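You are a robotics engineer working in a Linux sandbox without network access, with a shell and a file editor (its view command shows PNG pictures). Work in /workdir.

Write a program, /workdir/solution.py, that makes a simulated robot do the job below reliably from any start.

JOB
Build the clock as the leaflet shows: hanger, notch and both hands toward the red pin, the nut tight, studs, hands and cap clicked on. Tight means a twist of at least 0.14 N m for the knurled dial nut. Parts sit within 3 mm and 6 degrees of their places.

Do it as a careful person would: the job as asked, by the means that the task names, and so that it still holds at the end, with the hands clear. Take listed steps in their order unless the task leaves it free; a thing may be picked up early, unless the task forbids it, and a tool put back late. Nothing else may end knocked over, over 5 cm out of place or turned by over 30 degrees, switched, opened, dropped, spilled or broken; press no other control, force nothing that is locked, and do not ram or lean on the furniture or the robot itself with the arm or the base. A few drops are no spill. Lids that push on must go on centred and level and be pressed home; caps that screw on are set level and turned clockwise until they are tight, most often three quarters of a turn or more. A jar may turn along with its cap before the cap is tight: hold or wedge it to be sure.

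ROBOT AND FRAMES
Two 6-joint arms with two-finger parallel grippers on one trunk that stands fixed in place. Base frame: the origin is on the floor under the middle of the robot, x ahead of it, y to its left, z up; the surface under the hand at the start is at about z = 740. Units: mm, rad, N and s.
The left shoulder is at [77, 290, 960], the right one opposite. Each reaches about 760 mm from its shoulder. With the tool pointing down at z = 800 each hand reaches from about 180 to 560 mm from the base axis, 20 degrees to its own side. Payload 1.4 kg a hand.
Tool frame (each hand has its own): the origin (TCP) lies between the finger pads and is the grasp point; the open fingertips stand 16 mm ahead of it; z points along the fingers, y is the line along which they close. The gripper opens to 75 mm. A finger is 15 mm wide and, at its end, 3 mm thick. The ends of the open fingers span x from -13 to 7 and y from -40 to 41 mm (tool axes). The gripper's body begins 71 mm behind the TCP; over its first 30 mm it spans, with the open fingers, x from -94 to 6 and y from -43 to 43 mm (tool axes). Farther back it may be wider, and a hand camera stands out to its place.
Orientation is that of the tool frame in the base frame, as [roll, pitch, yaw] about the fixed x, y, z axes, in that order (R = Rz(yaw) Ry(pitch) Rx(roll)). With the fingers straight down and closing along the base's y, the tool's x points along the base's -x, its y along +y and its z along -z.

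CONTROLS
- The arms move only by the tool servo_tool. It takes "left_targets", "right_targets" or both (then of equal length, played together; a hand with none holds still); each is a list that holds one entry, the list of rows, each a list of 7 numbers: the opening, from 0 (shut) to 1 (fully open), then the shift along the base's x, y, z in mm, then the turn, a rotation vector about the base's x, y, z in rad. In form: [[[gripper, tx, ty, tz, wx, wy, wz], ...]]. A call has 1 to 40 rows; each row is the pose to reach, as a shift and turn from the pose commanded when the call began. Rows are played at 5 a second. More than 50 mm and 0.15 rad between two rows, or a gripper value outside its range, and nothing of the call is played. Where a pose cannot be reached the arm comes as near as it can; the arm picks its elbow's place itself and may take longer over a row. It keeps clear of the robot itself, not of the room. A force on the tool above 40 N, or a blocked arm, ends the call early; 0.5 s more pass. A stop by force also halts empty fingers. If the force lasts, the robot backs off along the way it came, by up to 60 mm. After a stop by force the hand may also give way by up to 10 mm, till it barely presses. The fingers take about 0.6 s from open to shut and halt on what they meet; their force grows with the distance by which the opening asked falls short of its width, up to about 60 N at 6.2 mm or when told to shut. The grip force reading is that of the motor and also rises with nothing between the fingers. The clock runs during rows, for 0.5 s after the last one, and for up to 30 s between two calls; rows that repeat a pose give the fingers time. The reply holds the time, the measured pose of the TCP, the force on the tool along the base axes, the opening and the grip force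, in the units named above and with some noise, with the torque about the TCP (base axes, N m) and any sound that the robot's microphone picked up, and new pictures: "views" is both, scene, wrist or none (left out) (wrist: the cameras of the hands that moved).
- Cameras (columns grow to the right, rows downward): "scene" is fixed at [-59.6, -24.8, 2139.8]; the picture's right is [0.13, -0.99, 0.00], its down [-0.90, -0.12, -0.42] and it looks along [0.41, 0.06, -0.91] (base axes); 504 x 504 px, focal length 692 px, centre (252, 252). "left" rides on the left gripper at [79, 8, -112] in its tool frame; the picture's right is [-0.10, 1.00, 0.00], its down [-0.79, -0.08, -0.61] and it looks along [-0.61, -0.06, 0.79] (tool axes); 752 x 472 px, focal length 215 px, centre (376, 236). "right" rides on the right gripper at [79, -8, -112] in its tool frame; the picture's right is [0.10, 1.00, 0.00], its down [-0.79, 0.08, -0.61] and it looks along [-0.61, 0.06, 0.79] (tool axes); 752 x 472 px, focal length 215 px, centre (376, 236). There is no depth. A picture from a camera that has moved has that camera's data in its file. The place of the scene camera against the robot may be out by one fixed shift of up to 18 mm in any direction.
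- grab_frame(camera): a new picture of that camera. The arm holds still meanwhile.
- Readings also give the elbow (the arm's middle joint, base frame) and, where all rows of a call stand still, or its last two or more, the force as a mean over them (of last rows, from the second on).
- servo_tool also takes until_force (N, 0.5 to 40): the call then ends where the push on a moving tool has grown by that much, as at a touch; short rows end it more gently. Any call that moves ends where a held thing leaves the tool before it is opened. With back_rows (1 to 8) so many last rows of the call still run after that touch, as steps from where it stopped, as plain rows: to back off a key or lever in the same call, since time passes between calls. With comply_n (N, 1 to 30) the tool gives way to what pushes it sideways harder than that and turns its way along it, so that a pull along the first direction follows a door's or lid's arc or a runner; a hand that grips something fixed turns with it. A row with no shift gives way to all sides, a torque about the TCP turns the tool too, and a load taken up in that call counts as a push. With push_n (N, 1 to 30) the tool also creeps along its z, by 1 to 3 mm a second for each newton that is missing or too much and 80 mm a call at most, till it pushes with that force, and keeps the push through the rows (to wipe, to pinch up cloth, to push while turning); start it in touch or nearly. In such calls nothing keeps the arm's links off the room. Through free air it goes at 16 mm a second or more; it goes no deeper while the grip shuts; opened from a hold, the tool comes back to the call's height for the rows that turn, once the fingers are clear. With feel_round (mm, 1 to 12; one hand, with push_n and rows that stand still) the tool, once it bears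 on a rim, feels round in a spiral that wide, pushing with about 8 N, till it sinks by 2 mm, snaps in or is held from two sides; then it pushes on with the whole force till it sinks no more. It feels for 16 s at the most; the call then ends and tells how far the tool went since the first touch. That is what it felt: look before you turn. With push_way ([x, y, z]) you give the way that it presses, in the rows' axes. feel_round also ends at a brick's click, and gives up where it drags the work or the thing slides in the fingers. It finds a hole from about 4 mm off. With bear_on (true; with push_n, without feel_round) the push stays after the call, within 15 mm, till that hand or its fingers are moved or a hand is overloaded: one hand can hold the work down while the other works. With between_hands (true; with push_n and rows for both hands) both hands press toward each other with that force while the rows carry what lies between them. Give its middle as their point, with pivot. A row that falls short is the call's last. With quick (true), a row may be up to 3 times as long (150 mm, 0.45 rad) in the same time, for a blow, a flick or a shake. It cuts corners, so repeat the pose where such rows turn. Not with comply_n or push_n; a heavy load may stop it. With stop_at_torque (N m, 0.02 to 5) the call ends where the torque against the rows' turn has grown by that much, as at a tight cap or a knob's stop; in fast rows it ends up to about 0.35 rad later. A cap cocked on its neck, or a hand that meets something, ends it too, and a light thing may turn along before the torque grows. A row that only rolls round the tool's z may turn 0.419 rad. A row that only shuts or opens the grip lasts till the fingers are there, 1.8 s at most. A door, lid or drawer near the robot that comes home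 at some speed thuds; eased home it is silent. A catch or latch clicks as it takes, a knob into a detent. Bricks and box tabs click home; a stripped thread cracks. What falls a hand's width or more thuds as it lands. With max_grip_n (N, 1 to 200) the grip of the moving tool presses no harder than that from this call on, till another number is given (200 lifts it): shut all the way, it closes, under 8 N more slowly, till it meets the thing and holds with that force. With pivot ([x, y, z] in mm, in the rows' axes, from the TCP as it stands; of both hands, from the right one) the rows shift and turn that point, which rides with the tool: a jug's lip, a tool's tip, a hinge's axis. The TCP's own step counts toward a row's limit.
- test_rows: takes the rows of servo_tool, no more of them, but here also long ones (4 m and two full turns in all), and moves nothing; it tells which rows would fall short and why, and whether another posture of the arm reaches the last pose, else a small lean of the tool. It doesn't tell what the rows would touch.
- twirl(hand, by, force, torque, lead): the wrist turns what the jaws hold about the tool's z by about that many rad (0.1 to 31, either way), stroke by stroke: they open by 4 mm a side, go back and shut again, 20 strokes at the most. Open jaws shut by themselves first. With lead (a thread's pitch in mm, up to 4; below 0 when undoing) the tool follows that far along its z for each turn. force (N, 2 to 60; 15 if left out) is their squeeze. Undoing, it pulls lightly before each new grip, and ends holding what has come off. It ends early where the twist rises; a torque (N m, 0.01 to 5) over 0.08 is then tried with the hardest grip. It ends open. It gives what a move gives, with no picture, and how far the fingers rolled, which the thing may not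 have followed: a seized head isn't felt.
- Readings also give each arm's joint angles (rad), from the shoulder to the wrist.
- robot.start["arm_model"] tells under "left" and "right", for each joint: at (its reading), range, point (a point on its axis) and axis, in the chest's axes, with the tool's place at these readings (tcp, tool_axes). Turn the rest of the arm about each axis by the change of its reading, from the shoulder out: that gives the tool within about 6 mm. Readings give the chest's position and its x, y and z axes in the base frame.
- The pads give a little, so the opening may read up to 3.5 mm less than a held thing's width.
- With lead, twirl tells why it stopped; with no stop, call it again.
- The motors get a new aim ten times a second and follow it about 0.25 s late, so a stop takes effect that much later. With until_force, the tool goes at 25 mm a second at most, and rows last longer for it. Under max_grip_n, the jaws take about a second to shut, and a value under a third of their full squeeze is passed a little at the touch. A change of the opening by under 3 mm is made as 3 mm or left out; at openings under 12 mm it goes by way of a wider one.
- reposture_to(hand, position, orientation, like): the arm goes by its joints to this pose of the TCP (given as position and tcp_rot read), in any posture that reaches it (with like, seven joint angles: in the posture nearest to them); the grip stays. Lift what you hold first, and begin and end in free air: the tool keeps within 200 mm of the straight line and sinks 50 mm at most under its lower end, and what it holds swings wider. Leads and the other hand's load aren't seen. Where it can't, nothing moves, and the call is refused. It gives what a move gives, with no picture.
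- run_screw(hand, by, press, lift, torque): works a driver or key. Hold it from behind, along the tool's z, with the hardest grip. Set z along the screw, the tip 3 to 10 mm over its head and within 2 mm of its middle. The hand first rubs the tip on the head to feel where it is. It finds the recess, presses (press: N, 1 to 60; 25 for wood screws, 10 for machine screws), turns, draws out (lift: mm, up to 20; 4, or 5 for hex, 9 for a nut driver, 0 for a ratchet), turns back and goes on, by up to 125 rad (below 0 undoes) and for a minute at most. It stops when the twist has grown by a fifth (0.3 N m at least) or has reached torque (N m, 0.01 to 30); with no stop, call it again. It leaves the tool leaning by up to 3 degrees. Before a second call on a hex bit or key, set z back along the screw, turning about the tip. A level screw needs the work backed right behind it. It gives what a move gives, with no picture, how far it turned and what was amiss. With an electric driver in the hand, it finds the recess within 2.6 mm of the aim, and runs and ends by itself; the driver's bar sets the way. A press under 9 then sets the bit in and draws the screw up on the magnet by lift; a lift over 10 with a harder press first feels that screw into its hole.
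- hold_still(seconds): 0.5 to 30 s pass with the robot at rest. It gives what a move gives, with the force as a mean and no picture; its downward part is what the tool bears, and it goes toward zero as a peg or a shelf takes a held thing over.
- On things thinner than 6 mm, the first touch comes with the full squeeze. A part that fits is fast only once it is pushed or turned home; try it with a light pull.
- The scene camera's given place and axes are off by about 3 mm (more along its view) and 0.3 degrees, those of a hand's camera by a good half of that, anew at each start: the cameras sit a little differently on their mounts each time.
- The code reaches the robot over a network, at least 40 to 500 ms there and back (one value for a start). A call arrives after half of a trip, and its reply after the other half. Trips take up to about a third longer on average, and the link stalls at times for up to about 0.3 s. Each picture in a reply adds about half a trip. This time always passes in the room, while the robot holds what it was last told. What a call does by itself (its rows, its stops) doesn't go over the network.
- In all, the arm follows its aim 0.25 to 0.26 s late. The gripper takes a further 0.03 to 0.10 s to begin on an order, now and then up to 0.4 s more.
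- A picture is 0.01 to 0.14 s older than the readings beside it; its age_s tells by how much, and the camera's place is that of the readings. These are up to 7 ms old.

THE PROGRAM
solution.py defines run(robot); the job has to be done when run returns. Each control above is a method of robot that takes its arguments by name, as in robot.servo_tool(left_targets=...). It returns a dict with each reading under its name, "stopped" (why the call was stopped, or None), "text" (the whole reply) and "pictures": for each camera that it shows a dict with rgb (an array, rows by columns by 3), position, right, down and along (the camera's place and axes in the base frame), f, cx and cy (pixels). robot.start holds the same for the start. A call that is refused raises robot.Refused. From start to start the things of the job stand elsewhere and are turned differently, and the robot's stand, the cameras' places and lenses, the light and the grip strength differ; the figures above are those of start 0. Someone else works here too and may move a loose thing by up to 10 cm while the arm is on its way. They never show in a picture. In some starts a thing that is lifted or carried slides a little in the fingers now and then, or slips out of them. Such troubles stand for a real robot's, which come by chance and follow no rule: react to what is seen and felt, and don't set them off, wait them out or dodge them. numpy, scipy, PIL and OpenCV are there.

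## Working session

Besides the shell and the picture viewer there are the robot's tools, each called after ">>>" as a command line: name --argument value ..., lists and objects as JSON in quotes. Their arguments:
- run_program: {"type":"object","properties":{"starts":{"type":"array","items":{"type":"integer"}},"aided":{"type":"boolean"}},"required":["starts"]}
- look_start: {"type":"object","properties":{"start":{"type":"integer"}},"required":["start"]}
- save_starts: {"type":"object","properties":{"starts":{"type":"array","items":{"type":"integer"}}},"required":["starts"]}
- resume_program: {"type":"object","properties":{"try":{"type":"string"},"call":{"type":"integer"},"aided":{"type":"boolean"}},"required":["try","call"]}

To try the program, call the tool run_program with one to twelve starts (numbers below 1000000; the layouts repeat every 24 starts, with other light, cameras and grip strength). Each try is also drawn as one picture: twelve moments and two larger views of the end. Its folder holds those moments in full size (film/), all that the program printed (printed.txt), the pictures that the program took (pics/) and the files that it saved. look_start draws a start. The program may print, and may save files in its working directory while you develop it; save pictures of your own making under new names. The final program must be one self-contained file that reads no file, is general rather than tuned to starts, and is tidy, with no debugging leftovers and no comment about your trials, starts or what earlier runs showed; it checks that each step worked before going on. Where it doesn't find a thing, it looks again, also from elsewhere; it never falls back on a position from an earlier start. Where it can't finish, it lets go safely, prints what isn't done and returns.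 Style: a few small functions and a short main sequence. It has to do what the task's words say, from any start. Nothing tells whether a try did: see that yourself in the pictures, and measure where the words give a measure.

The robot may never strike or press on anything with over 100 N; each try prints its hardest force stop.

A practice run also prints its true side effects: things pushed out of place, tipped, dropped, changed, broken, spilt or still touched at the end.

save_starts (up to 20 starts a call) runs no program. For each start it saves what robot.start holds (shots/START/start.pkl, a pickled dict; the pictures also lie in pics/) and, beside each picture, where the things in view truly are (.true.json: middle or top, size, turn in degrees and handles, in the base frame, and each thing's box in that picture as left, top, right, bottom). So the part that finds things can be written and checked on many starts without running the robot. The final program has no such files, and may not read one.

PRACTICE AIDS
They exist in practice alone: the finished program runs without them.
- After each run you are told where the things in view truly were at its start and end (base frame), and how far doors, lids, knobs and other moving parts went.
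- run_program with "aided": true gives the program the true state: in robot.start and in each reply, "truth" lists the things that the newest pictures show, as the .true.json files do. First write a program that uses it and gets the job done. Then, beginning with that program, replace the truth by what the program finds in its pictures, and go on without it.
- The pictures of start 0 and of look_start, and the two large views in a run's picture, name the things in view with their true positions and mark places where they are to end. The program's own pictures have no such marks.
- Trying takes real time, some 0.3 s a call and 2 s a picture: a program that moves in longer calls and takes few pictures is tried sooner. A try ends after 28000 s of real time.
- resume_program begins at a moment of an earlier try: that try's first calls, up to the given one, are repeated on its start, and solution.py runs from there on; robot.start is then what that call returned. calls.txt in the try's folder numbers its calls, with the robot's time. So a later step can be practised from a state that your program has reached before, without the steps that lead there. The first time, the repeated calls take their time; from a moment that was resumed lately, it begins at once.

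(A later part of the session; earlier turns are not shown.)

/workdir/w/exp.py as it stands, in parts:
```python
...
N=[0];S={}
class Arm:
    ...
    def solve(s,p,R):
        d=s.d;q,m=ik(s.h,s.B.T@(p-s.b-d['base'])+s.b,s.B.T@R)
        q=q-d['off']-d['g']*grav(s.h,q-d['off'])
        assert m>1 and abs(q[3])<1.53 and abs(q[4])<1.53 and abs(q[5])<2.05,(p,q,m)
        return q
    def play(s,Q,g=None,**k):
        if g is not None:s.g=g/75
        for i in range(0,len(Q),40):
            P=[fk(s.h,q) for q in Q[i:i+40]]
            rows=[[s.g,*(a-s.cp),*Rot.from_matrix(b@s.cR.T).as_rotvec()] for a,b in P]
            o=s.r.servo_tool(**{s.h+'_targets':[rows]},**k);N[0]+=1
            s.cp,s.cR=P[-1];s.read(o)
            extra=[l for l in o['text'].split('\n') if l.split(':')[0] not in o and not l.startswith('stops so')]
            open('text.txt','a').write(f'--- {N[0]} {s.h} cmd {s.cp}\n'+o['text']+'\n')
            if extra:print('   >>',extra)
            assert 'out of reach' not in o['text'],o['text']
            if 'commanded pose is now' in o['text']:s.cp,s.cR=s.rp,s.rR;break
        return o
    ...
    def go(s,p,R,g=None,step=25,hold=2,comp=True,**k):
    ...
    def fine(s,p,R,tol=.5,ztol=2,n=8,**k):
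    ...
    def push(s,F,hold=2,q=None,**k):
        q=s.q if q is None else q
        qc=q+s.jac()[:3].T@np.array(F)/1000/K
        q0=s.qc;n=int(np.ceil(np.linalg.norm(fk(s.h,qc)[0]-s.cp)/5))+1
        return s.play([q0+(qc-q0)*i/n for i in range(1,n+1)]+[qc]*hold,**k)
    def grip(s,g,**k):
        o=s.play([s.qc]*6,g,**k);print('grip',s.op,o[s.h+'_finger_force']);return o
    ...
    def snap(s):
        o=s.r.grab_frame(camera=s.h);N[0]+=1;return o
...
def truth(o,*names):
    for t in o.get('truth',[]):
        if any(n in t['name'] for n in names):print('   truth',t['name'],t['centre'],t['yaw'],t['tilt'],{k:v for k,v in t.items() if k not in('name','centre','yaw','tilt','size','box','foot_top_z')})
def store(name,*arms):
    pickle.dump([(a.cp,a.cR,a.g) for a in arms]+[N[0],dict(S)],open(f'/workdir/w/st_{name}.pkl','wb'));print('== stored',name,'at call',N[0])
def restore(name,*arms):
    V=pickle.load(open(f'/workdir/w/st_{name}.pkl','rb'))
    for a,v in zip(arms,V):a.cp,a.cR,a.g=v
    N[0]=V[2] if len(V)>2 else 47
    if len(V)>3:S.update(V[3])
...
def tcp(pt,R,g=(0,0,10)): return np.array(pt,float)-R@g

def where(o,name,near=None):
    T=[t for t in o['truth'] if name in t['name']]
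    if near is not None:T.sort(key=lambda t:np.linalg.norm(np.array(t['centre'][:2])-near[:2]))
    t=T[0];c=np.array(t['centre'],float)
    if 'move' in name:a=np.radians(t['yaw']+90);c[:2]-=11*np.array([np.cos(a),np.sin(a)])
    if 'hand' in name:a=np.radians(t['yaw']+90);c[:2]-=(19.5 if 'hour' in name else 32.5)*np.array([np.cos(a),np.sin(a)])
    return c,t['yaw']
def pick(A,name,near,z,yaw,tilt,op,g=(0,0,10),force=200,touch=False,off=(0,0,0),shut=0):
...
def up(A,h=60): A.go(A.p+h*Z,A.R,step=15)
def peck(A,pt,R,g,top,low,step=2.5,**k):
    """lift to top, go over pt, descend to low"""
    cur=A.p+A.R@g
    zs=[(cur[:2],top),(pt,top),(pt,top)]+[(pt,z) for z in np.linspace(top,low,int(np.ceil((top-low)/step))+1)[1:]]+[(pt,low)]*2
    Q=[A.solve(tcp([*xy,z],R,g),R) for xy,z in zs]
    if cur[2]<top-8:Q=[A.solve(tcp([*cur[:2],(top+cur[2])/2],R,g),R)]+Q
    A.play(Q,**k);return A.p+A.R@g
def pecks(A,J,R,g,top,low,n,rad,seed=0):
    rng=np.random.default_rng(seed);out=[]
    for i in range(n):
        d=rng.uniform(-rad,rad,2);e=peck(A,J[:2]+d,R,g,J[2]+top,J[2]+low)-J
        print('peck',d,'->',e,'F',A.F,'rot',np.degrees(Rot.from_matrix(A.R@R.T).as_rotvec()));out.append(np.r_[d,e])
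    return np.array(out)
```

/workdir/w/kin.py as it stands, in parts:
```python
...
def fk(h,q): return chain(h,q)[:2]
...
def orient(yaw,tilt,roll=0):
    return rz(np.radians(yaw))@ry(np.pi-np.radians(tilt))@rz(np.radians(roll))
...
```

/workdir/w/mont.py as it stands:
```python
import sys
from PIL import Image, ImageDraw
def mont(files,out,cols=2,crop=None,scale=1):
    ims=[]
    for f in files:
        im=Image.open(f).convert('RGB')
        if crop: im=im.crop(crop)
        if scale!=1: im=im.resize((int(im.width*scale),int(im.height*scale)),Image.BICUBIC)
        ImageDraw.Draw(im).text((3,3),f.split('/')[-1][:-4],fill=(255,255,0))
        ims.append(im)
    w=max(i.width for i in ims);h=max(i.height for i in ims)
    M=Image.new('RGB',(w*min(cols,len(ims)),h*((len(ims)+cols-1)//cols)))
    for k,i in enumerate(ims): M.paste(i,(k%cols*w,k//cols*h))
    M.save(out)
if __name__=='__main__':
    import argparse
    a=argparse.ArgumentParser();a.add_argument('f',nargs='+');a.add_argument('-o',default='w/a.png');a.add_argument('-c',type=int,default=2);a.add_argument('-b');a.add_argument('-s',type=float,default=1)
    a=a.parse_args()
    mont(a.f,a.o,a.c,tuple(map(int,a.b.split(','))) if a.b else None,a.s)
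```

>>> resume_program --try "028_start0" --call 468 --aided true

```text
start 0: the program ran to its end; ended at 930 s after 26 calls; force stops 0; side effects: none; picture: runs/036_start0/film.png
truly, at the start (base frame, mm): clock movement middle [321.0, 99.0, 769.0], turned 75.0 degrees; poured dial middle [575.0, 285.0, 795.0], turned -125.0 degrees; rubber washer middle [388.0, -110.0, 741.0], turned 148.0 degrees; brass washer middle [513.0, -109.0, 741.0], turned 163.0 degrees; knurled dial nut middle [369.0, -5.0, 744.0], turned 168.0 degrees; hour stud middle [484.0, -323.0, 747.0], turned 104.0 degrees; hour stud middle [671.0, -122.0, 747.0], turned 149.0 degrees; hour stud middle [386.0, -160.0, 747.0], turned 162.0 degrees; hour stud middle [412.0, -64.0, 747.0], turned 130.0 degrees; short hour hand middle [497.0, 338.0, 744.0], turned -66.0 degrees; long minute hand middle [454.0, 424.0, 744.0], turned 110.0 degrees; centre cap middle [397.0, 73.0, 745.0], turned -75.0 degrees
truly, at the end (base frame, mm): clock movement middle [531.0, 50.0, 799.0], turned -91.0 degrees; poured dial middle [519.0, 51.0, 792.0], turned -90.0 degrees; brass washer middle [520.0, 51.0, 796.0], turned 162.0 degrees; knurled dial nut middle [520.0, 50.0, 801.0], turned 107.0 degrees; hour stud middle [484.0, -323.0, 747.0], turned 104.0 degrees; hour stud middle [671.0, -122.0, 747.0], turned 149.0 degrees; hour stud middle [386.0, -160.0, 747.0], turned 162.0 degrees; hour stud middle [454.0, 51.0, 798.0], turned 144.0 degrees; short hour hand middle [497.0, 338.0, 744.0], turned -66.0 degrees; long minute hand middle [454.0, 424.0, 744.0], turned 110.0 degrees; centre cap middle [397.0, 73.0, 745.0], turned -75.0 degrees; leaflet middle [837.0, 55.0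, 873.0], turned -91.0 degrees
grip 74.7 0.1
fine 2 [-2.8  0.8  1.5]
[-0.9  0.7 -0.1] [-1.6  0.2  3.1]
8 [-1.2  2.9 -2.6] [-2.6  0.2  7.4] [ 0.8 -2.   0.2] [ 0.7 -0.1 -0.5] (array([453.,  52., 798.]), 142.0)
12 [-1.8  4.  -4.2] [ 0.1 -1.5 10.9] [ 1.2 -1.6 -0.1] [ 1.2 -0.3 -1.1] (array([453.,  51., 798.]), 142.0)
16 [-2.4  4.5 -5.5] [-1.1 -0.9 14.7] [ 1.4 -1.5  0.2] [ 1.2 -0.3 -1.2] (array([454.,  51., 798.]), 143.0)
20 [-3.2  5.  -6.7] [-1.3 -1.2 17.6] [ 1.4 -1.1  0.3] [ 2.  -0.1 -1.3] (array([454.,  51., 798.]), 143.0)
24 [-4.1  5.1 -8.1] [-2.8 -0.7 21.1] [ 0.4 -1.6 -0.5] [ 2.1 -0.1 -1.4] (array([454.,  51., 798.]), 143.0)
28 [ -6.1   6.5 -10.4] [-2.7 -1.6 24.5] [ 1.1 -2.8  0.1] [ 2.5  0.4 -1.4] (array([454.,  51., 798.]), 143.0)
31 [ -7.2   7.  -13.2] [ 1.1 -1.9 27.4] [ 0.4 -0.9 -1. ] [ 2.6  0.4 -1.6] (array([454.,  52., 798.]), 143.0)
   truth clock movement [531.0, 50.0, 799.0] -91.0 0 {}
   truth poured dial [519.0, 51.0, 792.0] -90.0 0 {}
   truth knurled dial nut [520.0, 50.0, 801.0] 107.0 0 {}
   truth hour stud [484.0, -323.0, 747.0] 104.0 0 {}
   truth hour stud [671.0, -122.0, 747.0] 149.0 0 {}
   truth hour stud [386.0, -160.0, 747.0] 162.0 0 {}
   truth hour stud [454.0, 51.0, 798.0] 144.0 0 {}
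== stored n2 at call 494
```

```bash
cd /workdir; python3 w/mont.py $(ls runs/036_start0/pics/*_left.png | sed -n '2p;3p;6p;9p;10p;11p') -c 3 -b 280,160,380,260 -s 4
```

```text
(no output)
```

View /workdir/w/a.png

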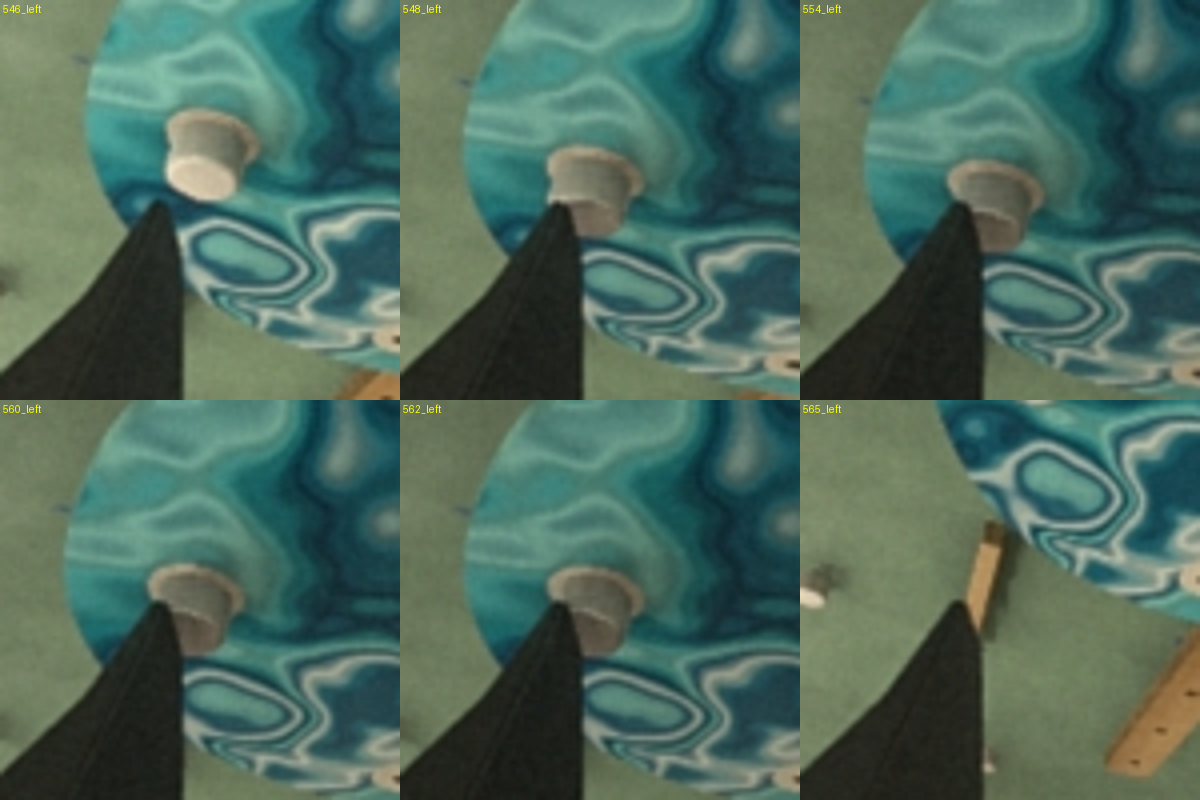

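```bash
cd /workdir; grep -c heard runs/*/text.txt; grep -B32 heard runs/035*/text.txt | grep -E -- '---|left_mean|heard'
```

```text
runs/012_start0/text.txt:0
runs/013_start0/text.txt:0
runs/014_start0/text.txt:0
runs/015_start0/text.txt:0
runs/016_start0/text.txt:0
runs/017_start0/text.txt:0
runs/018_start0/text.txt:0
runs/020_start0/text.txt:0
runs/021_start0/text.txt:0
runs/022_start0/text.txt:0
runs/023_start0/text.txt:0
runs/024_start0/text.txt:0
runs/025_start0/text.txt:0
runs/026_start0/text.txt:0
runs/027_start0/text.txt:0
runs/028_start0/text.txt:0
runs/029_start0/text.txt:0
runs/030_start0/text.txt:0
runs/031_start0/text.txt:0
runs/032_start0/text.txt:0
runs/033_start0/text.txt:0
runs/034_start0/text.txt:0
runs/035_start0/text.txt:1
runs/036_start0/text.txt:0
--- 525 left cmd [453.7  75.1 759.4]
left_mean force: [-0.35, 0.15, 14.74]
heard: snap
```

```bash
cd /workdir; cat > solution.py <<'E'
import sys
sys.path.insert(0,'/workdir/w')
from exp import *
def test(A,p,R):
    try:q=A.solve(p,R)
    except AssertionError:return 'noik'
    a,b=fk(A.h,q);o=A.r.test_rows(**{A.h+'_targets':[[[0,*(a-A.cp),*Rot.from_matrix(b@A.cR.T).as_rotvec()]]]});N[0]+=1
    return o['text'][:200].replace('\n',' ')
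def run(robot):
    L=Arm(robot,'left');Rr=Arm(robot,'right');restore('n',L,Rr)
    g=np.array([4,2,15]);R=orient(-30,25);J=np.array([453,52,801.])
    L.grip(28);L.go(tcp(J+15*Z,R,g),R);L.fine(tcp(J,R,g),R,step=3,n=3,ztol=.8,tol=1);L.grip(0);print(L.p+L.R@g-J,L.F)
    store('n3',L,Rr)
    for pt in ([560,10],[520,-20],[545,-20],[580,20],[590,50]):
        for hd,tl in((30,30),(30,45),(60,30),(60,45),(90,40),(90,55),(0,35)):
            R=orient(hd,tl);print(pt,hd,tl,test(Rr,tcp([*pt,795],R,(6,0,16.5)),R))
E
```

```text
(no output)
```

>>> resume_program --try "028_start0" --call 468 --aided true

```text
start 0: the program ran to its end; ended at 908 s after 36 calls; force stops 0; side effects: clock stud is still touched; picture: runs/037_start0/film.png
truly, at the start (base frame, mm): clock movement middle [321.0, 99.0, 769.0], turned 75.0 degrees; poured dial middle [575.0, 285.0, 795.0], turned -125.0 degrees; rubber washer middle [388.0, -110.0, 741.0], turned 148.0 degrees; brass washer middle [513.0, -109.0, 741.0], turned 163.0 degrees; knurled dial nut middle [369.0, -5.0, 744.0], turned 168.0 degrees; hour stud middle [484.0, -323.0, 747.0], turned 104.0 degrees; hour stud middle [671.0, -122.0, 747.0], turned 149.0 degrees; hour stud middle [386.0, -160.0, 747.0], turned 162.0 degrees; hour stud middle [412.0, -64.0, 747.0], turned 130.0 degrees; short hour hand middle [497.0, 338.0, 744.0], turned -66.0 degrees; long minute hand middle [454.0, 424.0, 744.0], turned 110.0 degrees; centre cap middle [397.0, 73.0, 745.0], turned -75.0 degrees
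truly, at the end (base frame, mm): clock movement middle [531.0, 50.0, 799.0], turned -91.0 degrees; poured dial middle [519.0, 51.0, 792.0], turned -90.0 degrees; brass washer middle [520.0, 51.0, 796.0], turned 162.0 degrees; knurled dial nut middle [520.0, 50.0, 801.0], turned 107.0 degrees; hour stud middle [484.0, -323.0, 747.0], turned 104.0 degrees; hour stud middle [671.0, -122.0, 747.0], turned 149.0 degrees; hour stud middle [386.0, -160.0, 747.0], turned 162.0 degrees; hour stud middle [454.0, 51.0, 798.0], turned 142.0 degrees; short hour hand middle [497.0, 338.0, 744.0], turned -66.0 degrees; long minute hand middle [454.0, 424.0, 744.0], turned 110.0 degrees; centre cap middle [397.0, 73.0, 745.0], turned -75.0 degrees; leaflet middle [837.0, 55.0, 873.0], turned -91.0 degrees
other arm; short by 14.0 mm and 0.017 rad; no clear posture reaches the last pose from here; it does with the tool turned by [0.035, 0
[520, -20] 30 45 right hand would fall short: row 1 (row 1: the arm would meet the other arm; short by 6.0 mm and 0.017 rad; no clear posture reaches the last pose from here; it does with the tool turned by [0.017, 0.
[520, -20] 60 30 every row is in reach
[520, -20] 60 45 every row is in reach
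[520, -20] 90 40 every row is in reach
[520, -20] 90 55 every row is in reach
[520, -20] 0 35 right hand would fall short: row 1 (row 1: the arm would meet the other arm; short by 59.0 mm and 0.035 rad; no clear posture reaches the last pose from here; it does with the tool turned by [0.14, 0.
[545, -20] 30 30 every row is in reach
[545, -20] 30 45 every row is in reach
[545, -20] 60 30 every row is in reach
[545, -20] 60 45 every row is in reach
[545, -20] 90 40 every row is in reach
[545, -20] 90 55 every row is in reach
[545, -20] 0 35 right hand would fall short: row 1 (row 1: the arm would meet the other arm; short by 49.0 mm and 0.035 rad; no clear posture reaches the last pose from here; it does with the tool turned by [0.14, 0.
[580, 20] 30 30 right hand would fall short: row 1 (row 1: the arm would meet the other arm; short by 47.0 mm and 0.052 rad; no clear posture reaches the last pose from here; it does with the tool turned by [0.227, -
[580, 20] 30 45 right hand would fall short: row 1 (row 1: the arm would meet the other arm; short by 29.0 mm and 0.052 rad; no clear posture reaches the last pose from here; it does with the tool turned by [0.017, 0
[580, 20] 60 30 noik
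[580, 20] 60 45 every row is in reach
[580, 20] 90 40 noik
[580, 20] 90 55 every row is in reach
[580, 20] 0 35 right hand would fall short: row 1 (row 1: the arm would meet the other arm; short by 76.0 mm and 0.052 rad; no clear posture reaches the last pose from here; it does with the tool turned by [0.419, 0
[590, 50] 30 30 noik
[590, 50] 30 45 right hand would fall short: row 1 (row 1: the arm would meet the other arm; short by 75.0 mm and 0.105 rad; no clear posture reaches the last pose from here; it does with the tool turned by [0.157, 0
[590, 50] 60 30 noik
[590, 50] 60 45 right hand would fall short: row 1 (row 1: the arm would meet the other arm; short by 6.0 mm and 0.017 rad; no clear posture reaches the last pose from here; it does with the tool turned by [0.209, 0.
[590, 50] 90 40 noik
[590, 50] 90 55 every row is in reach
[590, 50] 0 35 noik
```

```bash
cd /workdir; cut -c1-170 runs/037_start0/printed.txt
```

```text
grip 28.3 0.1
fine 2 [-0.9  0.2 -1.3]
grip 12.2 59.8
[-0.9  0.3 -1. ] [-1.7  1.6  0.1]
== stored n3 at call 475
[560, 10] 30 30 right hand would fall short: row 1 (row 1: the arm would meet the other arm; short by 36.0 mm and 0.052 rad; no clear posture reaches the last pose from h
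[560, 10] 30 45 right hand would fall short: row 1 (row 1: the arm would meet the other arm; short by 31.0 mm and 0.052 rad; no clear posture reaches the last pose from h
[560, 10] 60 30 right hand would fall short: row 1 (row 1: the arm would meet the other arm; short by 5.0 mm and 0.017 rad; no clear posture reaches the last pose from he
[560, 10] 60 45 every row is in reach
[560, 10] 90 40 every row is in reach
[560, 10] 90 55 every row is in reach
[560, 10] 0 35 right hand would fall short: row 1 (row 1: the arm would meet the other arm; short by 80.0 mm and 0.052 rad; no clear posture reaches the last pose from he
[520, -20] 30 30 right hand would fall short: row 1 (row 1: the arm would meet the other arm; short by 14.0 mm and 0.017 rad; no clear posture reaches the last pose from 
[520, -20] 30 45 right hand would fall short: row 1 (row 1: the arm would meet the other arm; short by 6.0 mm and 0.017 rad; no clear posture reaches the last pose from h
[520, -20] 60 30 every row is in reach
[520, -20] 60 45 every row is in reach
[520, -20] 90 40 every row is in reach
[520, -20] 90 55 every row is in reach
[520, -20] 0 35 right hand would fall short: row 1 (row 1: the arm would meet the other arm; short by 59.0 mm and 0.035 rad; no clear posture reaches the last pose from h
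[545, -20] 30 30 every row is in reach
[545, -20] 30 45 every row is in reach
[545, -20] 60 30 every row is in reach
[545, -20] 60 45 every row is in reach
[545, -20] 90 40 every row is in reach
[545, -20] 90 55 every row is in reach
[545, -20] 0 35 right hand would fall short: row 1 (row 1: the arm would meet the other arm; short by 49.0 mm and 0.035 rad; no clear posture reaches the last pose from h
[580, 20] 30 30 right hand would fall short: row 1 (row 1: the arm would meet the other arm; short by 47.0 mm and 0.052 rad; no clear posture reaches the last pose from h
[580, 20] 30 45 right hand would fall short: row 1 (row 1: the arm would meet the other arm; short by 29.0 mm and 0.052 rad; no clear posture reaches the last pose from h
[580, 20] 60 30 noik
[580, 20] 60 45 every row is in reach
[580, 20] 90 40 noik
[580, 20] 90 55 every row is in reach
[580, 20] 0 35 right hand would fall short: row 1 (row 1: the arm would meet the other arm; short by 76.0 mm and 0.052 rad; no clear posture reaches the last pose from he
[590, 50] 30 30 noik
[590, 50] 30 45 right hand would fall short: row 1 (row 1: the arm would meet the other arm; short by 75.0 mm and 0.105 rad; no clear posture reaches the last pose from h
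[590, 50] 60 30 noik
[590, 50] 60 45 right hand would fall short: row 1 (row 1: the arm would meet the other arm; short by 6.0 mm and 0.017 rad; no clear posture reaches the last pose from he
[590, 50] 90 40 noik
[590, 50] 90 55 every row is in reach
[590, 50] 0 35 noik
```

```bash
cd /workdir; cat > solution.py <<'E'
import sys
sys.path.insert(0,'/workdir/w')
from exp import *
def run(robot):
    L=Arm(robot,'left');Rr=Arm(robot,'right');restore('n3',L,Rr)
    g=np.array([4,2,15]);R=orient(-30,25);J=np.array([453,52,801.])
    g2=(6.5,0,16.5);R2=orient(70,42);H=np.array([545,0,795.])
    Rr.go(tcp(H+[-20,-60,70],R2,g2),R2);Rr.go(tcp(H+15*Z,R2,g2),R2);Rr.go(tcp(H-4*Z,R2,g2),R2,step=4,hold=3);print(Rr.p+Rr.R@g2-H,Rr.F)
    Rr.push([0,0,-10]);print(Rr.p+Rr.R@g2-H,Rr.F)
    store('n4',L,Rr)
    L.go(tcp(J-3*Z,R,g),R,step=2,hold=3);print(L.p+L.R@g-J,L.F)
    q=L.q
    for f in (6,9,12,15,18,21,24,27,30):
        o=L.push([0,0,-f],q=q);print(f,L.p+L.R@g-J,L.F,np.degrees(Rot.from_matrix(L.R@R.T).as_rotvec()),o.get('heard'),where(L.snap(),'stud',J))
        if 'heard' in o:break
    truth(L.snap(),'dial','move')
    L.push([0,0,0],q=q);L.grip(26);up(L);Rr.push([0,0,0]);up(Rr);store('n5',L,Rr)
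E
```

```text
(no output)
```

>>> resume_program --try "037_start0" --call 475 --aided true

```text
start 0: the program ran to its end; ended at 945 s after 21 calls; force stops 0; side effects: none; picture: runs/038_start0/film.png
truly, at the start (base frame, mm): clock movement middle [321.0, 99.0, 769.0], turned 75.0 degrees; poured dial middle [575.0, 285.0, 795.0], turned -125.0 degrees; rubber washer middle [388.0, -110.0, 741.0], turned 148.0 degrees; brass washer middle [513.0, -109.0, 741.0], turned 163.0 degrees; knurled dial nut middle [369.0, -5.0, 744.0], turned 168.0 degrees; hour stud middle [484.0, -323.0, 747.0], turned 104.0 degrees; hour stud middle [671.0, -122.0, 747.0], turned 149.0 degrees; hour stud middle [386.0, -160.0, 747.0], turned 162.0 degrees; hour stud middle [412.0, -64.0, 747.0], turned 130.0 degrees; short hour hand middle [497.0, 338.0, 744.0], turned -66.0 degrees; long minute hand middle [454.0, 424.0, 744.0], turned 110.0 degrees; centre cap middle [397.0, 73.0, 745.0], turned -75.0 degrees
truly, at the end (base frame, mm): clock movement middle [531.0, 50.0, 799.0], turned -91.0 degrees; poured dial middle [519.0, 51.0, 792.0], turned -91.0 degrees; brass washer middle [520.0, 51.0, 796.0], turned 162.0 degrees; knurled dial nut middle [520.0, 50.0, 801.0], turned 107.0 degrees; hour stud middle [484.0, -323.0, 747.0], turned 104.0 degrees; hour stud middle [386.0, -160.0, 747.0], turned 162.0 degrees; hour stud middle [454.0, 51.0, 797.0], turned 142.0 degrees; short hour hand middle [497.0, 338.0, 744.0], turned -66.0 degrees; long minute hand middle [454.0, 424.0, 744.0], turned 110.0 degrees; centre cap middle [397.0, 73.0, 745.0], turned -75.0 degrees; leaflet middle [837.0, 55.0, 873.0], turned -91.0 degrees
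[1.8 1.3 0.8] [2.3 0.6 2.7]
[-0.3  0.8 -2.5] [2.4 1.1 9.2]
== stored n4 at call 479
[ 0.2  1.  -1.7] [ 0.4 -0.2  2.5]
6 [-0.3  1.7 -2.9] [-2.3  1.   4.9] [-0.2  0.2 -0.1] None (array([454.,  51., 798.]), 142.0)
9 [-0.8  1.7 -3.6] [ 1.1 -1.4  8.3] [-0.1  0.4 -0.2] None (array([454.,  51., 798.]), 142.0)
12 [-1.8  2.2 -4.4] [-0.1  0.  11. ] [-0.1  0.4 -0.3] None (array([454.,  51., 798.]), 142.0)
15 [-2.8  3.2 -5.5] [-0.8 -0.3 13.1] [ 0.3  0.8 -0.3] None (array([453.,  52., 798.]), 142.0)
18 [-3.4  3.1 -7.1] [ 1.4 -1.2 15.2] [ 0.3  0.8 -0.4] snap (array([453.,  51., 797.]), 142.0)
   truth clock movement [531.0, 50.0, 799.0] -91.0 0 {}
   truth poured dial [519.0, 51.0, 792.0] -91.0 0 {}
   truth knurled dial nut [520.0, 50.0, 801.0] 107.0 0 {}
grip 26.2 0.1
== stored n5 at call 496
```

```bash
cd /workdir
cat > solution.py <<'E'
import sys
sys.path.insert(0,'/workdir/w')
from exp import *
def run(robot):
    L=Arm(robot,'left');Rr=Arm(robot,'right');restore('r',L,Rr)
    L.grip(28);up(L,70);L.go([450,250,870],orient(10,25));L.go([470,430,850],orient(20,25,0))
    # minute hand points at 200 deg: grip with roll -90 is impossible; pick, turn, set down
    g,a=pick(L,'minute hand',[484,435],744,20,25,34,g=(4,0,14),force=200)
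    R=orient(0,25);J=np.array([520,50,820.])
    L.go(tcp([484,350,870],R,g),R);L.go(tcp(J+50*Z,R,g),R);L.fine(tcp(J+20*Z,R,g),R,n=3);c,a=where(L.snap(),'minute hand');print(c,a,L.p+L.R@g)
    g=L.R.T@(c-L.p);S['g']=g;store('s',L,Rr)
    pecks(L,J,R,g,17,2,24,2)
E
```

```text
(no output)
```

>>> resume_program --try "035_start0" --call 531 --aided true

```text
start 0: the program ran to its end; ended at 1098 s after 42 calls; force stops 0; side effects: clock minute is still touched; picture: runs/039_start0/film.png
truly, at the start (base frame, mm): clock movement middle [321.0, 99.0, 769.0], turned 75.0 degrees; poured dial middle [575.0, 285.0, 795.0], turned -125.0 degrees; rubber washer middle [388.0, -110.0, 741.0], turned 148.0 degrees; brass washer middle [513.0, -109.0, 741.0], turned 163.0 degrees; knurled dial nut middle [369.0, -5.0, 744.0], turned 168.0 degrees; hour stud middle [484.0, -323.0, 747.0], turned 104.0 degrees; hour stud middle [671.0, -122.0, 747.0], turned 149.0 degrees; hour stud middle [386.0, -160.0, 747.0], turned 162.0 degrees; hour stud middle [412.0, -64.0, 747.0], turned 130.0 degrees; short hour hand middle [497.0, 338.0, 744.0], turned -66.0 degrees; long minute hand middle [454.0, 424.0, 744.0], turned 110.0 degrees; centre cap middle [397.0, 73.0, 745.0], turned -75.0 degrees
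truly, at the end (base frame, mm): poured dial middle [519.0, 51.0, 792.0], turned -90.0 degrees; brass washer middle [520.0, 51.0, 796.0], turned 162.0 degrees; knurled dial nut middle [520.0, 50.0, 801.0], turned 107.0 degrees; hour stud middle [484.0, -323.0, 747.0], turned 104.0 degrees; hour stud middle [671.0, -122.0, 747.0], turned 149.0 degrees; hour stud middle [386.0, -160.0, 747.0], turned 162.0 degrees; hour stud middle [454.0, 52.0, 798.0], turned 142.0 degrees; short hour hand middle [539.0, 50.0, 812.0], turned -90.0 degrees; long minute hand middle [488.0, 51.0, 832.0], turned 93.0 degrees; centre cap middle [397.0, 73.0, 745.0], turned -75.0 degrees; leaflet middle [837.0, 55.0, 873.0], turned -91.0 degrees
grip 27.8 0.1
fine 0 [-0.2  0.8  0.3]
grip 12.8 59.8
g [ 3.9 -0.9 13.9]
   truth long minute hand [452.0, 426.0, 802.0] 113.0 0 {}
opening 12.8
fine 1 [-0.4 -0.  -0.5]
[519.5  52.7 840. ] 93.0 [519.5  49.9 839.5]
== stored s at call 549
peck [ 0.5 -0.9] -> [ 1.9  0.4 11.8] F [ 1.2 -0.5  4.1] rot [-0.7 -0.6 -0.3]
peck [-1.8 -1.9] -> [-1.2 -0.1  5.4] F [ 0.1 -0.1  1.4] rot [-0.5 -0.2 -0.4]
peck [1.3 1.7] -> [1.  2.2 7.8] F [-1.8  0.7  2.8] rot [-0.3 -0.3 -0.2]
peck [0.4 0.9] -> [0.8 1.7 7.8] F [ 1.4 -1.4  2.8] rot [-0.3 -0.1 -0.3]
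peck [0.2 1.7] -> [1.1 2.1 8.1] F [ 1.7 -1.2  3.1] rot [-0.3 -0.1 -0.2]
peck [ 1.3 -2. ] -> [ 3.1 -0.9 11.8] F [-0.1  0.6  1.8] rot [-0.5 -0.5 -0.4]
peck [ 1.4 -1.9] -> [ 3.4 -1.1 11.8] F [ 1.4 -0.8  5. ] rot [-0.4 -0.4 -0.4]
peck [ 0.9 -1.3] -> [ 3.5 -1.7 12. ] F [ 1.5 -0.6  1.7] rot [-0.4 -0.7 -0.4]
peck [1.5 0.2] -> [1.5 0.6 7.7] F [-1.   0.2  3.2] rot [-0.1 -0.  -0.3]
peck [-0.8 -0.3] -> [-0.6  0.6  4.8] F [ 0.8 -0.8  0.8] rot [-0.2 -0.  -0.4]
peck [-1.9 -1.5] -> [-1.1 -0.1  7.8] F [ 3.5 -2.4  5.6] rot [-0.1 -0.  -0.3]
peck [0.7 0.6] -> [0.4 1.1 7.3] F [ 0.8 -0.8  1.5] rot [-0.2 -0.2 -0.2]
peck [ 0.5 -0.5] -> [ 2.1 -1.  11.8] F [ 1.1 -0.7  4.8] rot [-0.5 -0.6 -0.3]
peck [2.  1.9] -> [ 3.3  1.4 11.8] F [ 1.8 -1.9  4.3] rot [-0.4 -0.5 -0.2]
peck [0.7 0.6] -> [ 2.7  0.9 11.7] F [ 1.  -1.   4.1] rot [-0.3 -0.5 -0.3]
peck [ 0.8 -0.4] -> [ 2.4  0.3 12. ] F [ 2.  -1.2  3.9] rot [-0.3 -0.5 -0.3]
peck [-1.5  0.9] -> [ 0.6  2.  11.9] F [ 3.1 -2.4  6.4] rot [-0.1 -0.4 -0.2]
peck [ 0.1 -0.8] -> [ 1.5  0.1 11.8] F [-3.   2.4  2.7] rot [-0.3 -0.7 -0.3]
peck [-0.1  1.6] -> [ 2.4  1.1 11.6] F [-1.5  0.5  3. ] rot [-0.4 -0.7 -0.3]
peck [ 1.7 -0.6] -> [ 3.5 -0.1 11.7] F [ 2.7 -1.4  4. ] rot [-0.3 -0.5 -0.3]
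peck [ 0.3 -0.7] -> [ 2.3  1.  11.7] F [ 3.  -2.1  5.3] rot [-0.1 -0.4 -0.2]
peck [ 0.4 -0.6] -> [ 1.4  1.4 11.8] F [ 0.6 -0.4  5. ] rot [-0.1 -0.4 -0.3]
peck [-0.4  1.6] -> [ 3.4  0.4 12.2] F [ 3.5 -2.4  2.9] rot [-0.5 -1.1 -0.3]
peck [-1.1  0.5] -> [ 0.3  2.1 11.8] F [ 1.2 -0.9  4.3] rot [-0.1 -0.5 -0.3]
```

```bash
cd /workdir; cut -c1-170 runs/039_start0/printed.txt
```

```text
grip 27.8 0.1
fine 0 [-0.2  0.8  0.3]
grip 12.8 59.8
g [ 3.9 -0.9 13.9]
   truth long minute hand [452.0, 426.0, 802.0] 113.0 0 {}
opening 12.8
fine 1 [-0.4 -0.  -0.5]
[519.5  52.7 840. ] 93.0 [519.5  49.9 839.5]
== stored s at call 549
peck [ 0.5 -0.9] -> [ 1.9  0.4 11.8] F [ 1.2 -0.5  4.1] rot [-0.7 -0.6 -0.3]
peck [-1.8 -1.9] -> [-1.2 -0.1  5.4] F [ 0.1 -0.1  1.4] rot [-0.5 -0.2 -0.4]
peck [1.3 1.7] -> [1.  2.2 7.8] F [-1.8  0.7  2.8] rot [-0.3 -0.3 -0.2]
peck [0.4 0.9] -> [0.8 1.7 7.8] F [ 1.4 -1.4  2.8] rot [-0.3 -0.1 -0.3]
peck [0.2 1.7] -> [1.1 2.1 8.1] F [ 1.7 -1.2  3.1] rot [-0.3 -0.1 -0.2]
peck [ 1.3 -2. ] -> [ 3.1 -0.9 11.8] F [-0.1  0.6  1.8] rot [-0.5 -0.5 -0.4]
peck [ 1.4 -1.9] -> [ 3.4 -1.1 11.8] F [ 1.4 -0.8  5. ] rot [-0.4 -0.4 -0.4]
peck [ 0.9 -1.3] -> [ 3.5 -1.7 12. ] F [ 1.5 -0.6  1.7] rot [-0.4 -0.7 -0.4]
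peck [1.5 0.2] -> [1.5 0.6 7.7] F [-1.   0.2  3.2] rot [-0.1 -0.  -0.3]
peck [-0.8 -0.3] -> [-0.6  0.6  4.8] F [ 0.8 -0.8  0.8] rot [-0.2 -0.  -0.4]
peck [-1.9 -1.5] -> [-1.1 -0.1  7.8] F [ 3.5 -2.4  5.6] rot [-0.1 -0.  -0.3]
peck [0.7 0.6] -> [0.4 1.1 7.3] F [ 0.8 -0.8  1.5] rot [-0.2 -0.2 -0.2]
peck [ 0.5 -0.5] -> [ 2.1 -1.  11.8] F [ 1.1 -0.7  4.8] rot [-0.5 -0.6 -0.3]
peck [2.  1.9] -> [ 3.3  1.4 11.8] F [ 1.8 -1.9  4.3] rot [-0.4 -0.5 -0.2]
peck [0.7 0.6] -> [ 2.7  0.9 11.7] F [ 1.  -1.   4.1] rot [-0.3 -0.5 -0.3]
peck [ 0.8 -0.4] -> [ 2.4  0.3 12. ] F [ 2.  -1.2  3.9] rot [-0.3 -0.5 -0.3]
peck [-1.5  0.9] -> [ 0.6  2.  11.9] F [ 3.1 -2.4  6.4] rot [-0.1 -0.4 -0.2]
peck [ 0.1 -0.8] -> [ 1.5  0.1 11.8] F [-3.   2.4  2.7] rot [-0.3 -0.7 -0.3]
peck [-0.1  1.6] -> [ 2.4  1.1 11.6] F [-1.5  0.5  3. ] rot [-0.4 -0.7 -0.3]
peck [ 1.7 -0.6] -> [ 3.5 -0.1 11.7] F [ 2.7 -1.4  4. ] rot [-0.3 -0.5 -0.3]
peck [ 0.3 -0.7] -> [ 2.3  1.  11.7] F [ 3.  -2.1  5.3] rot [-0.1 -0.4 -0.2]
peck [ 0.4 -0.6] -> [ 1.4  1.4 11.8] F [ 0.6 -0.4  5. ] rot [-0.1 -0.4 -0.3]
peck [-0.4  1.6] -> [ 3.4  0.4 12.2] F [ 3.5 -2.4  2.9] rot [-0.5 -1.1 -0.3]
peck [-1.1  0.5] -> [ 0.3  2.1 11.8] F [ 1.2 -0.9  4.3] rot [-0.1 -0.5 -0.3]
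```

```bash
cd /workdir; cat > solution.py <<'E'
import sys
sys.path.insert(0,'/workdir/w')
from exp import *
def run(robot):
    L=Arm(robot,'left');Rr=Arm(robot,'right');restore('s',L,Rr)
    g=S['g'];R=orient(0,25);J=np.array([520,50,820.])
    rng=np.random.default_rng(1);c=J[:2]+[-1.4,-.8]
    z=13
    for i in range(30):
        e=peck(L,c+rng.uniform(-.7,.7,2),R,g,J[2]+z+3,J[2]+z-9)-J;print(e,L.F)
        z=e[2]
        if e[2]<6.5:break
    q=L.q
    for f in (4,8,10,12,15,18,22):
        o=L.push([0,0,-f],q=q);print(f,L.p+L.R@g-J,L.F,o.get('heard'),where(L.snap(),'minute hand'))
        if 'heard' in o:break
    L.push([0,0,0],q=q);L.grip(28);up(L,50);L.go([400,73,880],orient(-30,25))
    g,a=pick(L,'cap',[397,73],746,-30,25,30,g=(4,0,14),force=200)
    R=orient(-25,25);J=np.array([520,50,830.])
    L.go(tcp([420,70,880],R,g),R);L.go(tcp(J+40*Z,R,g),R);L.fine(tcp(J+14*Z,R,g),R,n=3);c,a=where(L.snap(),'cap');print(c,a,L.p+L.R@g)
    g=L.R.T@(c-L.p);S['g']=g;store('t',L,Rr)
    pecks(L,J-[1,.7,0],R,g,10,-4,36,1.5);print(where(L.snap(),'cap'))
E
```

```text
(no output)
```

>>> resume_program --try "039_start0" --call 549 --aided true

```text
start 0: the program ran to its end; ended at 1204 s after 76 calls; force stops 0; side effects: clock cap is still touched; picture: runs/040_start0/film.png
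truly, at the start (base frame, mm): clock movement middle [321.0, 99.0, 769.0], turned 75.0 degrees; poured dial middle [575.0, 285.0, 795.0], turned -125.0 degrees; rubber washer middle [388.0, -110.0, 741.0], turned 148.0 degrees; brass washer middle [513.0, -109.0, 741.0], turned 163.0 degrees; knurled dial nut middle [369.0, -5.0, 744.0], turned 168.0 degrees; hour stud middle [484.0, -323.0, 747.0], turned 104.0 degrees; hour stud middle [671.0, -122.0, 747.0], turned 149.0 degrees; hour stud middle [386.0, -160.0, 747.0], turned 162.0 degrees; hour stud middle [412.0, -64.0, 747.0], turned 130.0 degrees; short hour hand middle [497.0, 338.0, 744.0], turned -66.0 degrees; long minute hand middle [454.0, 424.0, 744.0], turned 110.0 degrees; centre cap middle [397.0, 73.0, 745.0], turned -75.0 degrees
truly, at the end (base frame, mm): poured dial middle [519.0, 51.0, 792.0], turned -90.0 degrees; brass washer middle [519.0, 51.0, 796.0], turned 162.0 degrees; knurled dial nut middle [519.0, 50.0, 801.0], turned 108.0 degrees; hour stud middle [484.0, -323.0, 747.0], turned 104.0 degrees; hour stud middle [671.0, -122.0, 747.0], turned 149.0 degrees; hour stud middle [386.0, -160.0, 747.0], turned 162.0 degrees; hour stud middle [453.0, 52.0, 798.0], turned 143.0 degrees; short hour hand middle [539.0, 50.0, 812.0], turned -90.0 degrees; long minute hand middle [487.0, 49.0, 820.0], turned 92.0 degrees; centre cap middle [518.0, 51.0, 834.0], turned -70.0 degrees; leaflet middle [837.0, 55.0, 873.0], turned -91.0 degrees
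  1.7] rot [-0.1 -0.3 -0.2]
peck [0.3 0.7] -> [1.4 1.8 1.2] F [ 0.3 -0.4  2.2] rot [-0.1 -0.3 -0.2]
peck [0.1 1.3] -> [1.7 1.9 1.1] F [0.5 0.1 2.8] rot [-0.1 -0.3 -0.2]
peck [ 0.9 -1.5] -> [ 2.3 -0.6  3.6] F [ 3.5 -1.3  4.6] rot [-0.1 -0.3 -0.3]
peck [ 1.1 -1.4] -> [ 2.3 -0.8  3.6] F [ 2.7 -1.2  3.3] rot [-0.1 -0.3 -0.3]
peck [ 0.7 -1. ] -> [ 1.8 -0.2  3.7] F [ 1.3 -0.9  4.2] rot [-0.  -0.2 -0.2]
peck [1.1 0.1] -> [1.6 0.4 3.8] F [ 2.7 -1.1  4.4] rot [-0.  -0.2 -0.2]
peck [-0.6 -0.2] -> [-0.4  0.9  3.7] F [ 3.5 -1.6  5.8] rot [ 0.2  0.  -0.3]
peck [-1.4 -1.1] -> [-1.4  0.8  3.7] F [ 2.5 -0.8  4.5] rot [ 0.1 -0.1 -0.3]
peck [0.5 0.4] -> [1.  1.8 3.5] F [-1.3  0.8  2.7] rot [ 0.  -0.2 -0.1]
peck [ 0.3 -0.3] -> [1.3 1.  3.8] F [ 2.5 -1.7  3. ] rot [-0.  -0.3 -0.1]
peck [1.5 1.4] -> [2.  2.2 1.2] F [ 0.9 -0.3  1.9] rot [-0.  -0.3 -0.1]
peck [0.6 0.5] -> [0.5 2.8 3.7] F [ 3.  -1.8  5. ] rot [ 0.2  0.2 -0.1]
peck [ 0.6 -0.3] -> [0.9 1.3 1.3] F [ 2.  -1.1  1.5] rot [-0.  -0.3 -0.3]
peck [-1.1  0.7] -> [1.  0.9 1.3] F [ 3.8 -1.7  1.9] rot [-0.  -0.5 -0.2]
peck [ 0.1 -0.6] -> [0.1 1.2 3.3] F [ 2.3 -0.9  2. ] rot [-0.  -0.3 -0.3]
peck [-0.   1.2] -> [0.8 2.2 0.9] F [-2.2  1.8  1.2] rot [-0.1 -0.4 -0.3]
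peck [ 1.3 -0.4] -> [2.7 1.2 3.6] F [ 2.8 -1.7  3.8] rot [-0.  -0.5 -0.1]
peck [ 0.2 -0.5] -> [1.3 1.8 1.2] F [0.1 0.1 1.7] rot [ 0.  -0.2 -0.2]
peck [ 0.3 -0.5] -> [1.1 1.1 1. ] F [-0.8  0.4  1.6] rot [ 0.  -0.2 -0.3]
peck [-0.3  1.2] -> [-0.   1.9  3.8] F [ 3.3 -2.   5.8] rot [ 0.3  0.1 -0.3]
peck [-0.8  0.4] -> [1.1 1.1 1.1] F [-0.4  0.4  1.4] rot [-0.1 -0.4 -0.3]
peck [-1.2  1. ] -> [-0.9  2.3  4. ] F [ 2.8 -1.3  4.3] rot [ 0.1 -0.2 -0.3]
peck [ 0.9 -0.8] -> [0.7 1.1 1.1] F [0.8 0.1 0.7] rot [ 0.2 -0.1 -0.3]
peck [ 1.1 -1.3] -> [1.7 1.9 0.7] F [-1.   0.9  1.6] rot [ 0.1 -0.1 -0.2]
peck [-0.5 -1. ] -> [1.  0.7 1.2] F [0.7 0.1 1.9] rot [-0.  -0.3 -0.4]
peck [-0.1  0.9] -> [1.2 1.6 1.2] F [-0.9  0.5  0.6] rot [ 0.1 -0.3 -0.2]
peck [-0.8 -1.3] -> [0.7 0.6 1. ] F [0.9 0.2 2.9] rot [-0.  -0.3 -0.3]
peck [-0.3 -0.9] -> [2.  0.2 3.8] F [ 3.3 -1.9  3.5] rot [ 0.  -0.3 -0.2]
peck [-1.2  0.2] -> [-1.3  2.7  3.6] F [ 1.5 -1.   4.8] rot [ 0.2  0.1 -0.3]
peck [-0.6  0.5] -> [0.6 1.1 2.2] F [ 2.4 -1.   1.2] rot [-0.  -0.5 -0.2]
peck [-0.9  1.3] -> [0.3 2.6 3.6] F [ 1.8 -0.9  4.8] rot [ 0.1 -0.2 -0.1]
peck [-0.4 -1.2] -> [0.5 1.  1. ] F [-0.1  0.6  1.2] rot [-0.1 -0.4 -0.3]
peck [0.4 1.3] -> [0.  3.2 3.7] F [ 1.2 -0.7  5.4] rot [ 0.2  0.1 -0.1]
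(array([518.,  51., 834.]), -70.0)
```

```bash
cd /workdir; head -24 runs/040_start0/printed.txt | cut -c1-170; python3 w/mont.py $(ls runs/040_start0/pics/*_left.png | tail -6) -c 3 -b 320,160,440,260 -s 3.5
```

```text
[-0.5  1.5 11.8] [-0.4  0.6  3.9]
[-1.   0.8  7.7] [0.1 0.  1.1]
[-1.2  0.4  3.4] [-2.6  1.4  0.5]
4 [-1.3  1.6  0.2] [ 1.  -0.7  3.2] None (array([519.5,  50.7, 821. ]), 93.0)
8 [-1.7  1.9 -1.3] [ 0.7 -1.1  7. ] None (array([519.5,  50.1, 821. ]), 92.0)
10 [-2.6  1.9 -1.8] [-1.6  0.6  7.8] None (array([519.5,  50.1, 821. ]), 92.0)
12 [-3.3  1.7 -2.4] [-0.7  0.5  9.3] None (array([519.5,  50.1, 821. ]), 92.0)
15 [-3.8  2.3 -3.5] [ 1.5 -1.7 13.7] None (array([519.5,  50.1, 821. ]), 92.0)
18 [-4.1  2.4 -5.1] [-0.1 -0.3 14.6] snap (array([519.5,  50.1, 820. ]), 92.0)
grip 27.8 0.1
fine 3 [-0.9  1.2  0.2]
grip 11.8 60.1
g [ 2.8 -1.  14.7]
   truth centre cap [397.0, 77.0, 807.0] -75.0 0 {}
opening 11.8
fine 2 [-2.   1.6 -2.1]
[520.  55. 844.] -70.0 [518.   51.7 841.9]
== stored t at call 588
peck [ 0.4 -0.7] -> [0.7 1.2 1.5] F [0.1 0.3 1.2] rot [-0.  -0.2 -0.3]
peck [-1.4 -1.5] -> [0.8 0.6 1.1] F [ 2.4 -0.9  3.4] rot [-0.1 -0.3 -0.3]
peck [0.9 1.2] -> [1.5 2.1 1.3] F [ 2.  -1.   1.7] rot [-0.1 -0.3 -0.2]
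peck [0.3 0.7] -> [1.4 1.8 1.2] F [ 0.3 -0.4  2.2] rot [-0.1 -0.3 -0.2]
peck [0.1 1.3] -> [1.7 1.9 1.1] F [0.5 0.1 2.8] rot [-0.1 -0.3 -0.2]
peck [ 0.9 -1.5] -> [ 2.3 -0.6  3.6] F [ 3.5 -1.3  4.6] rot [-0.1 -0.3 -0.3]
```

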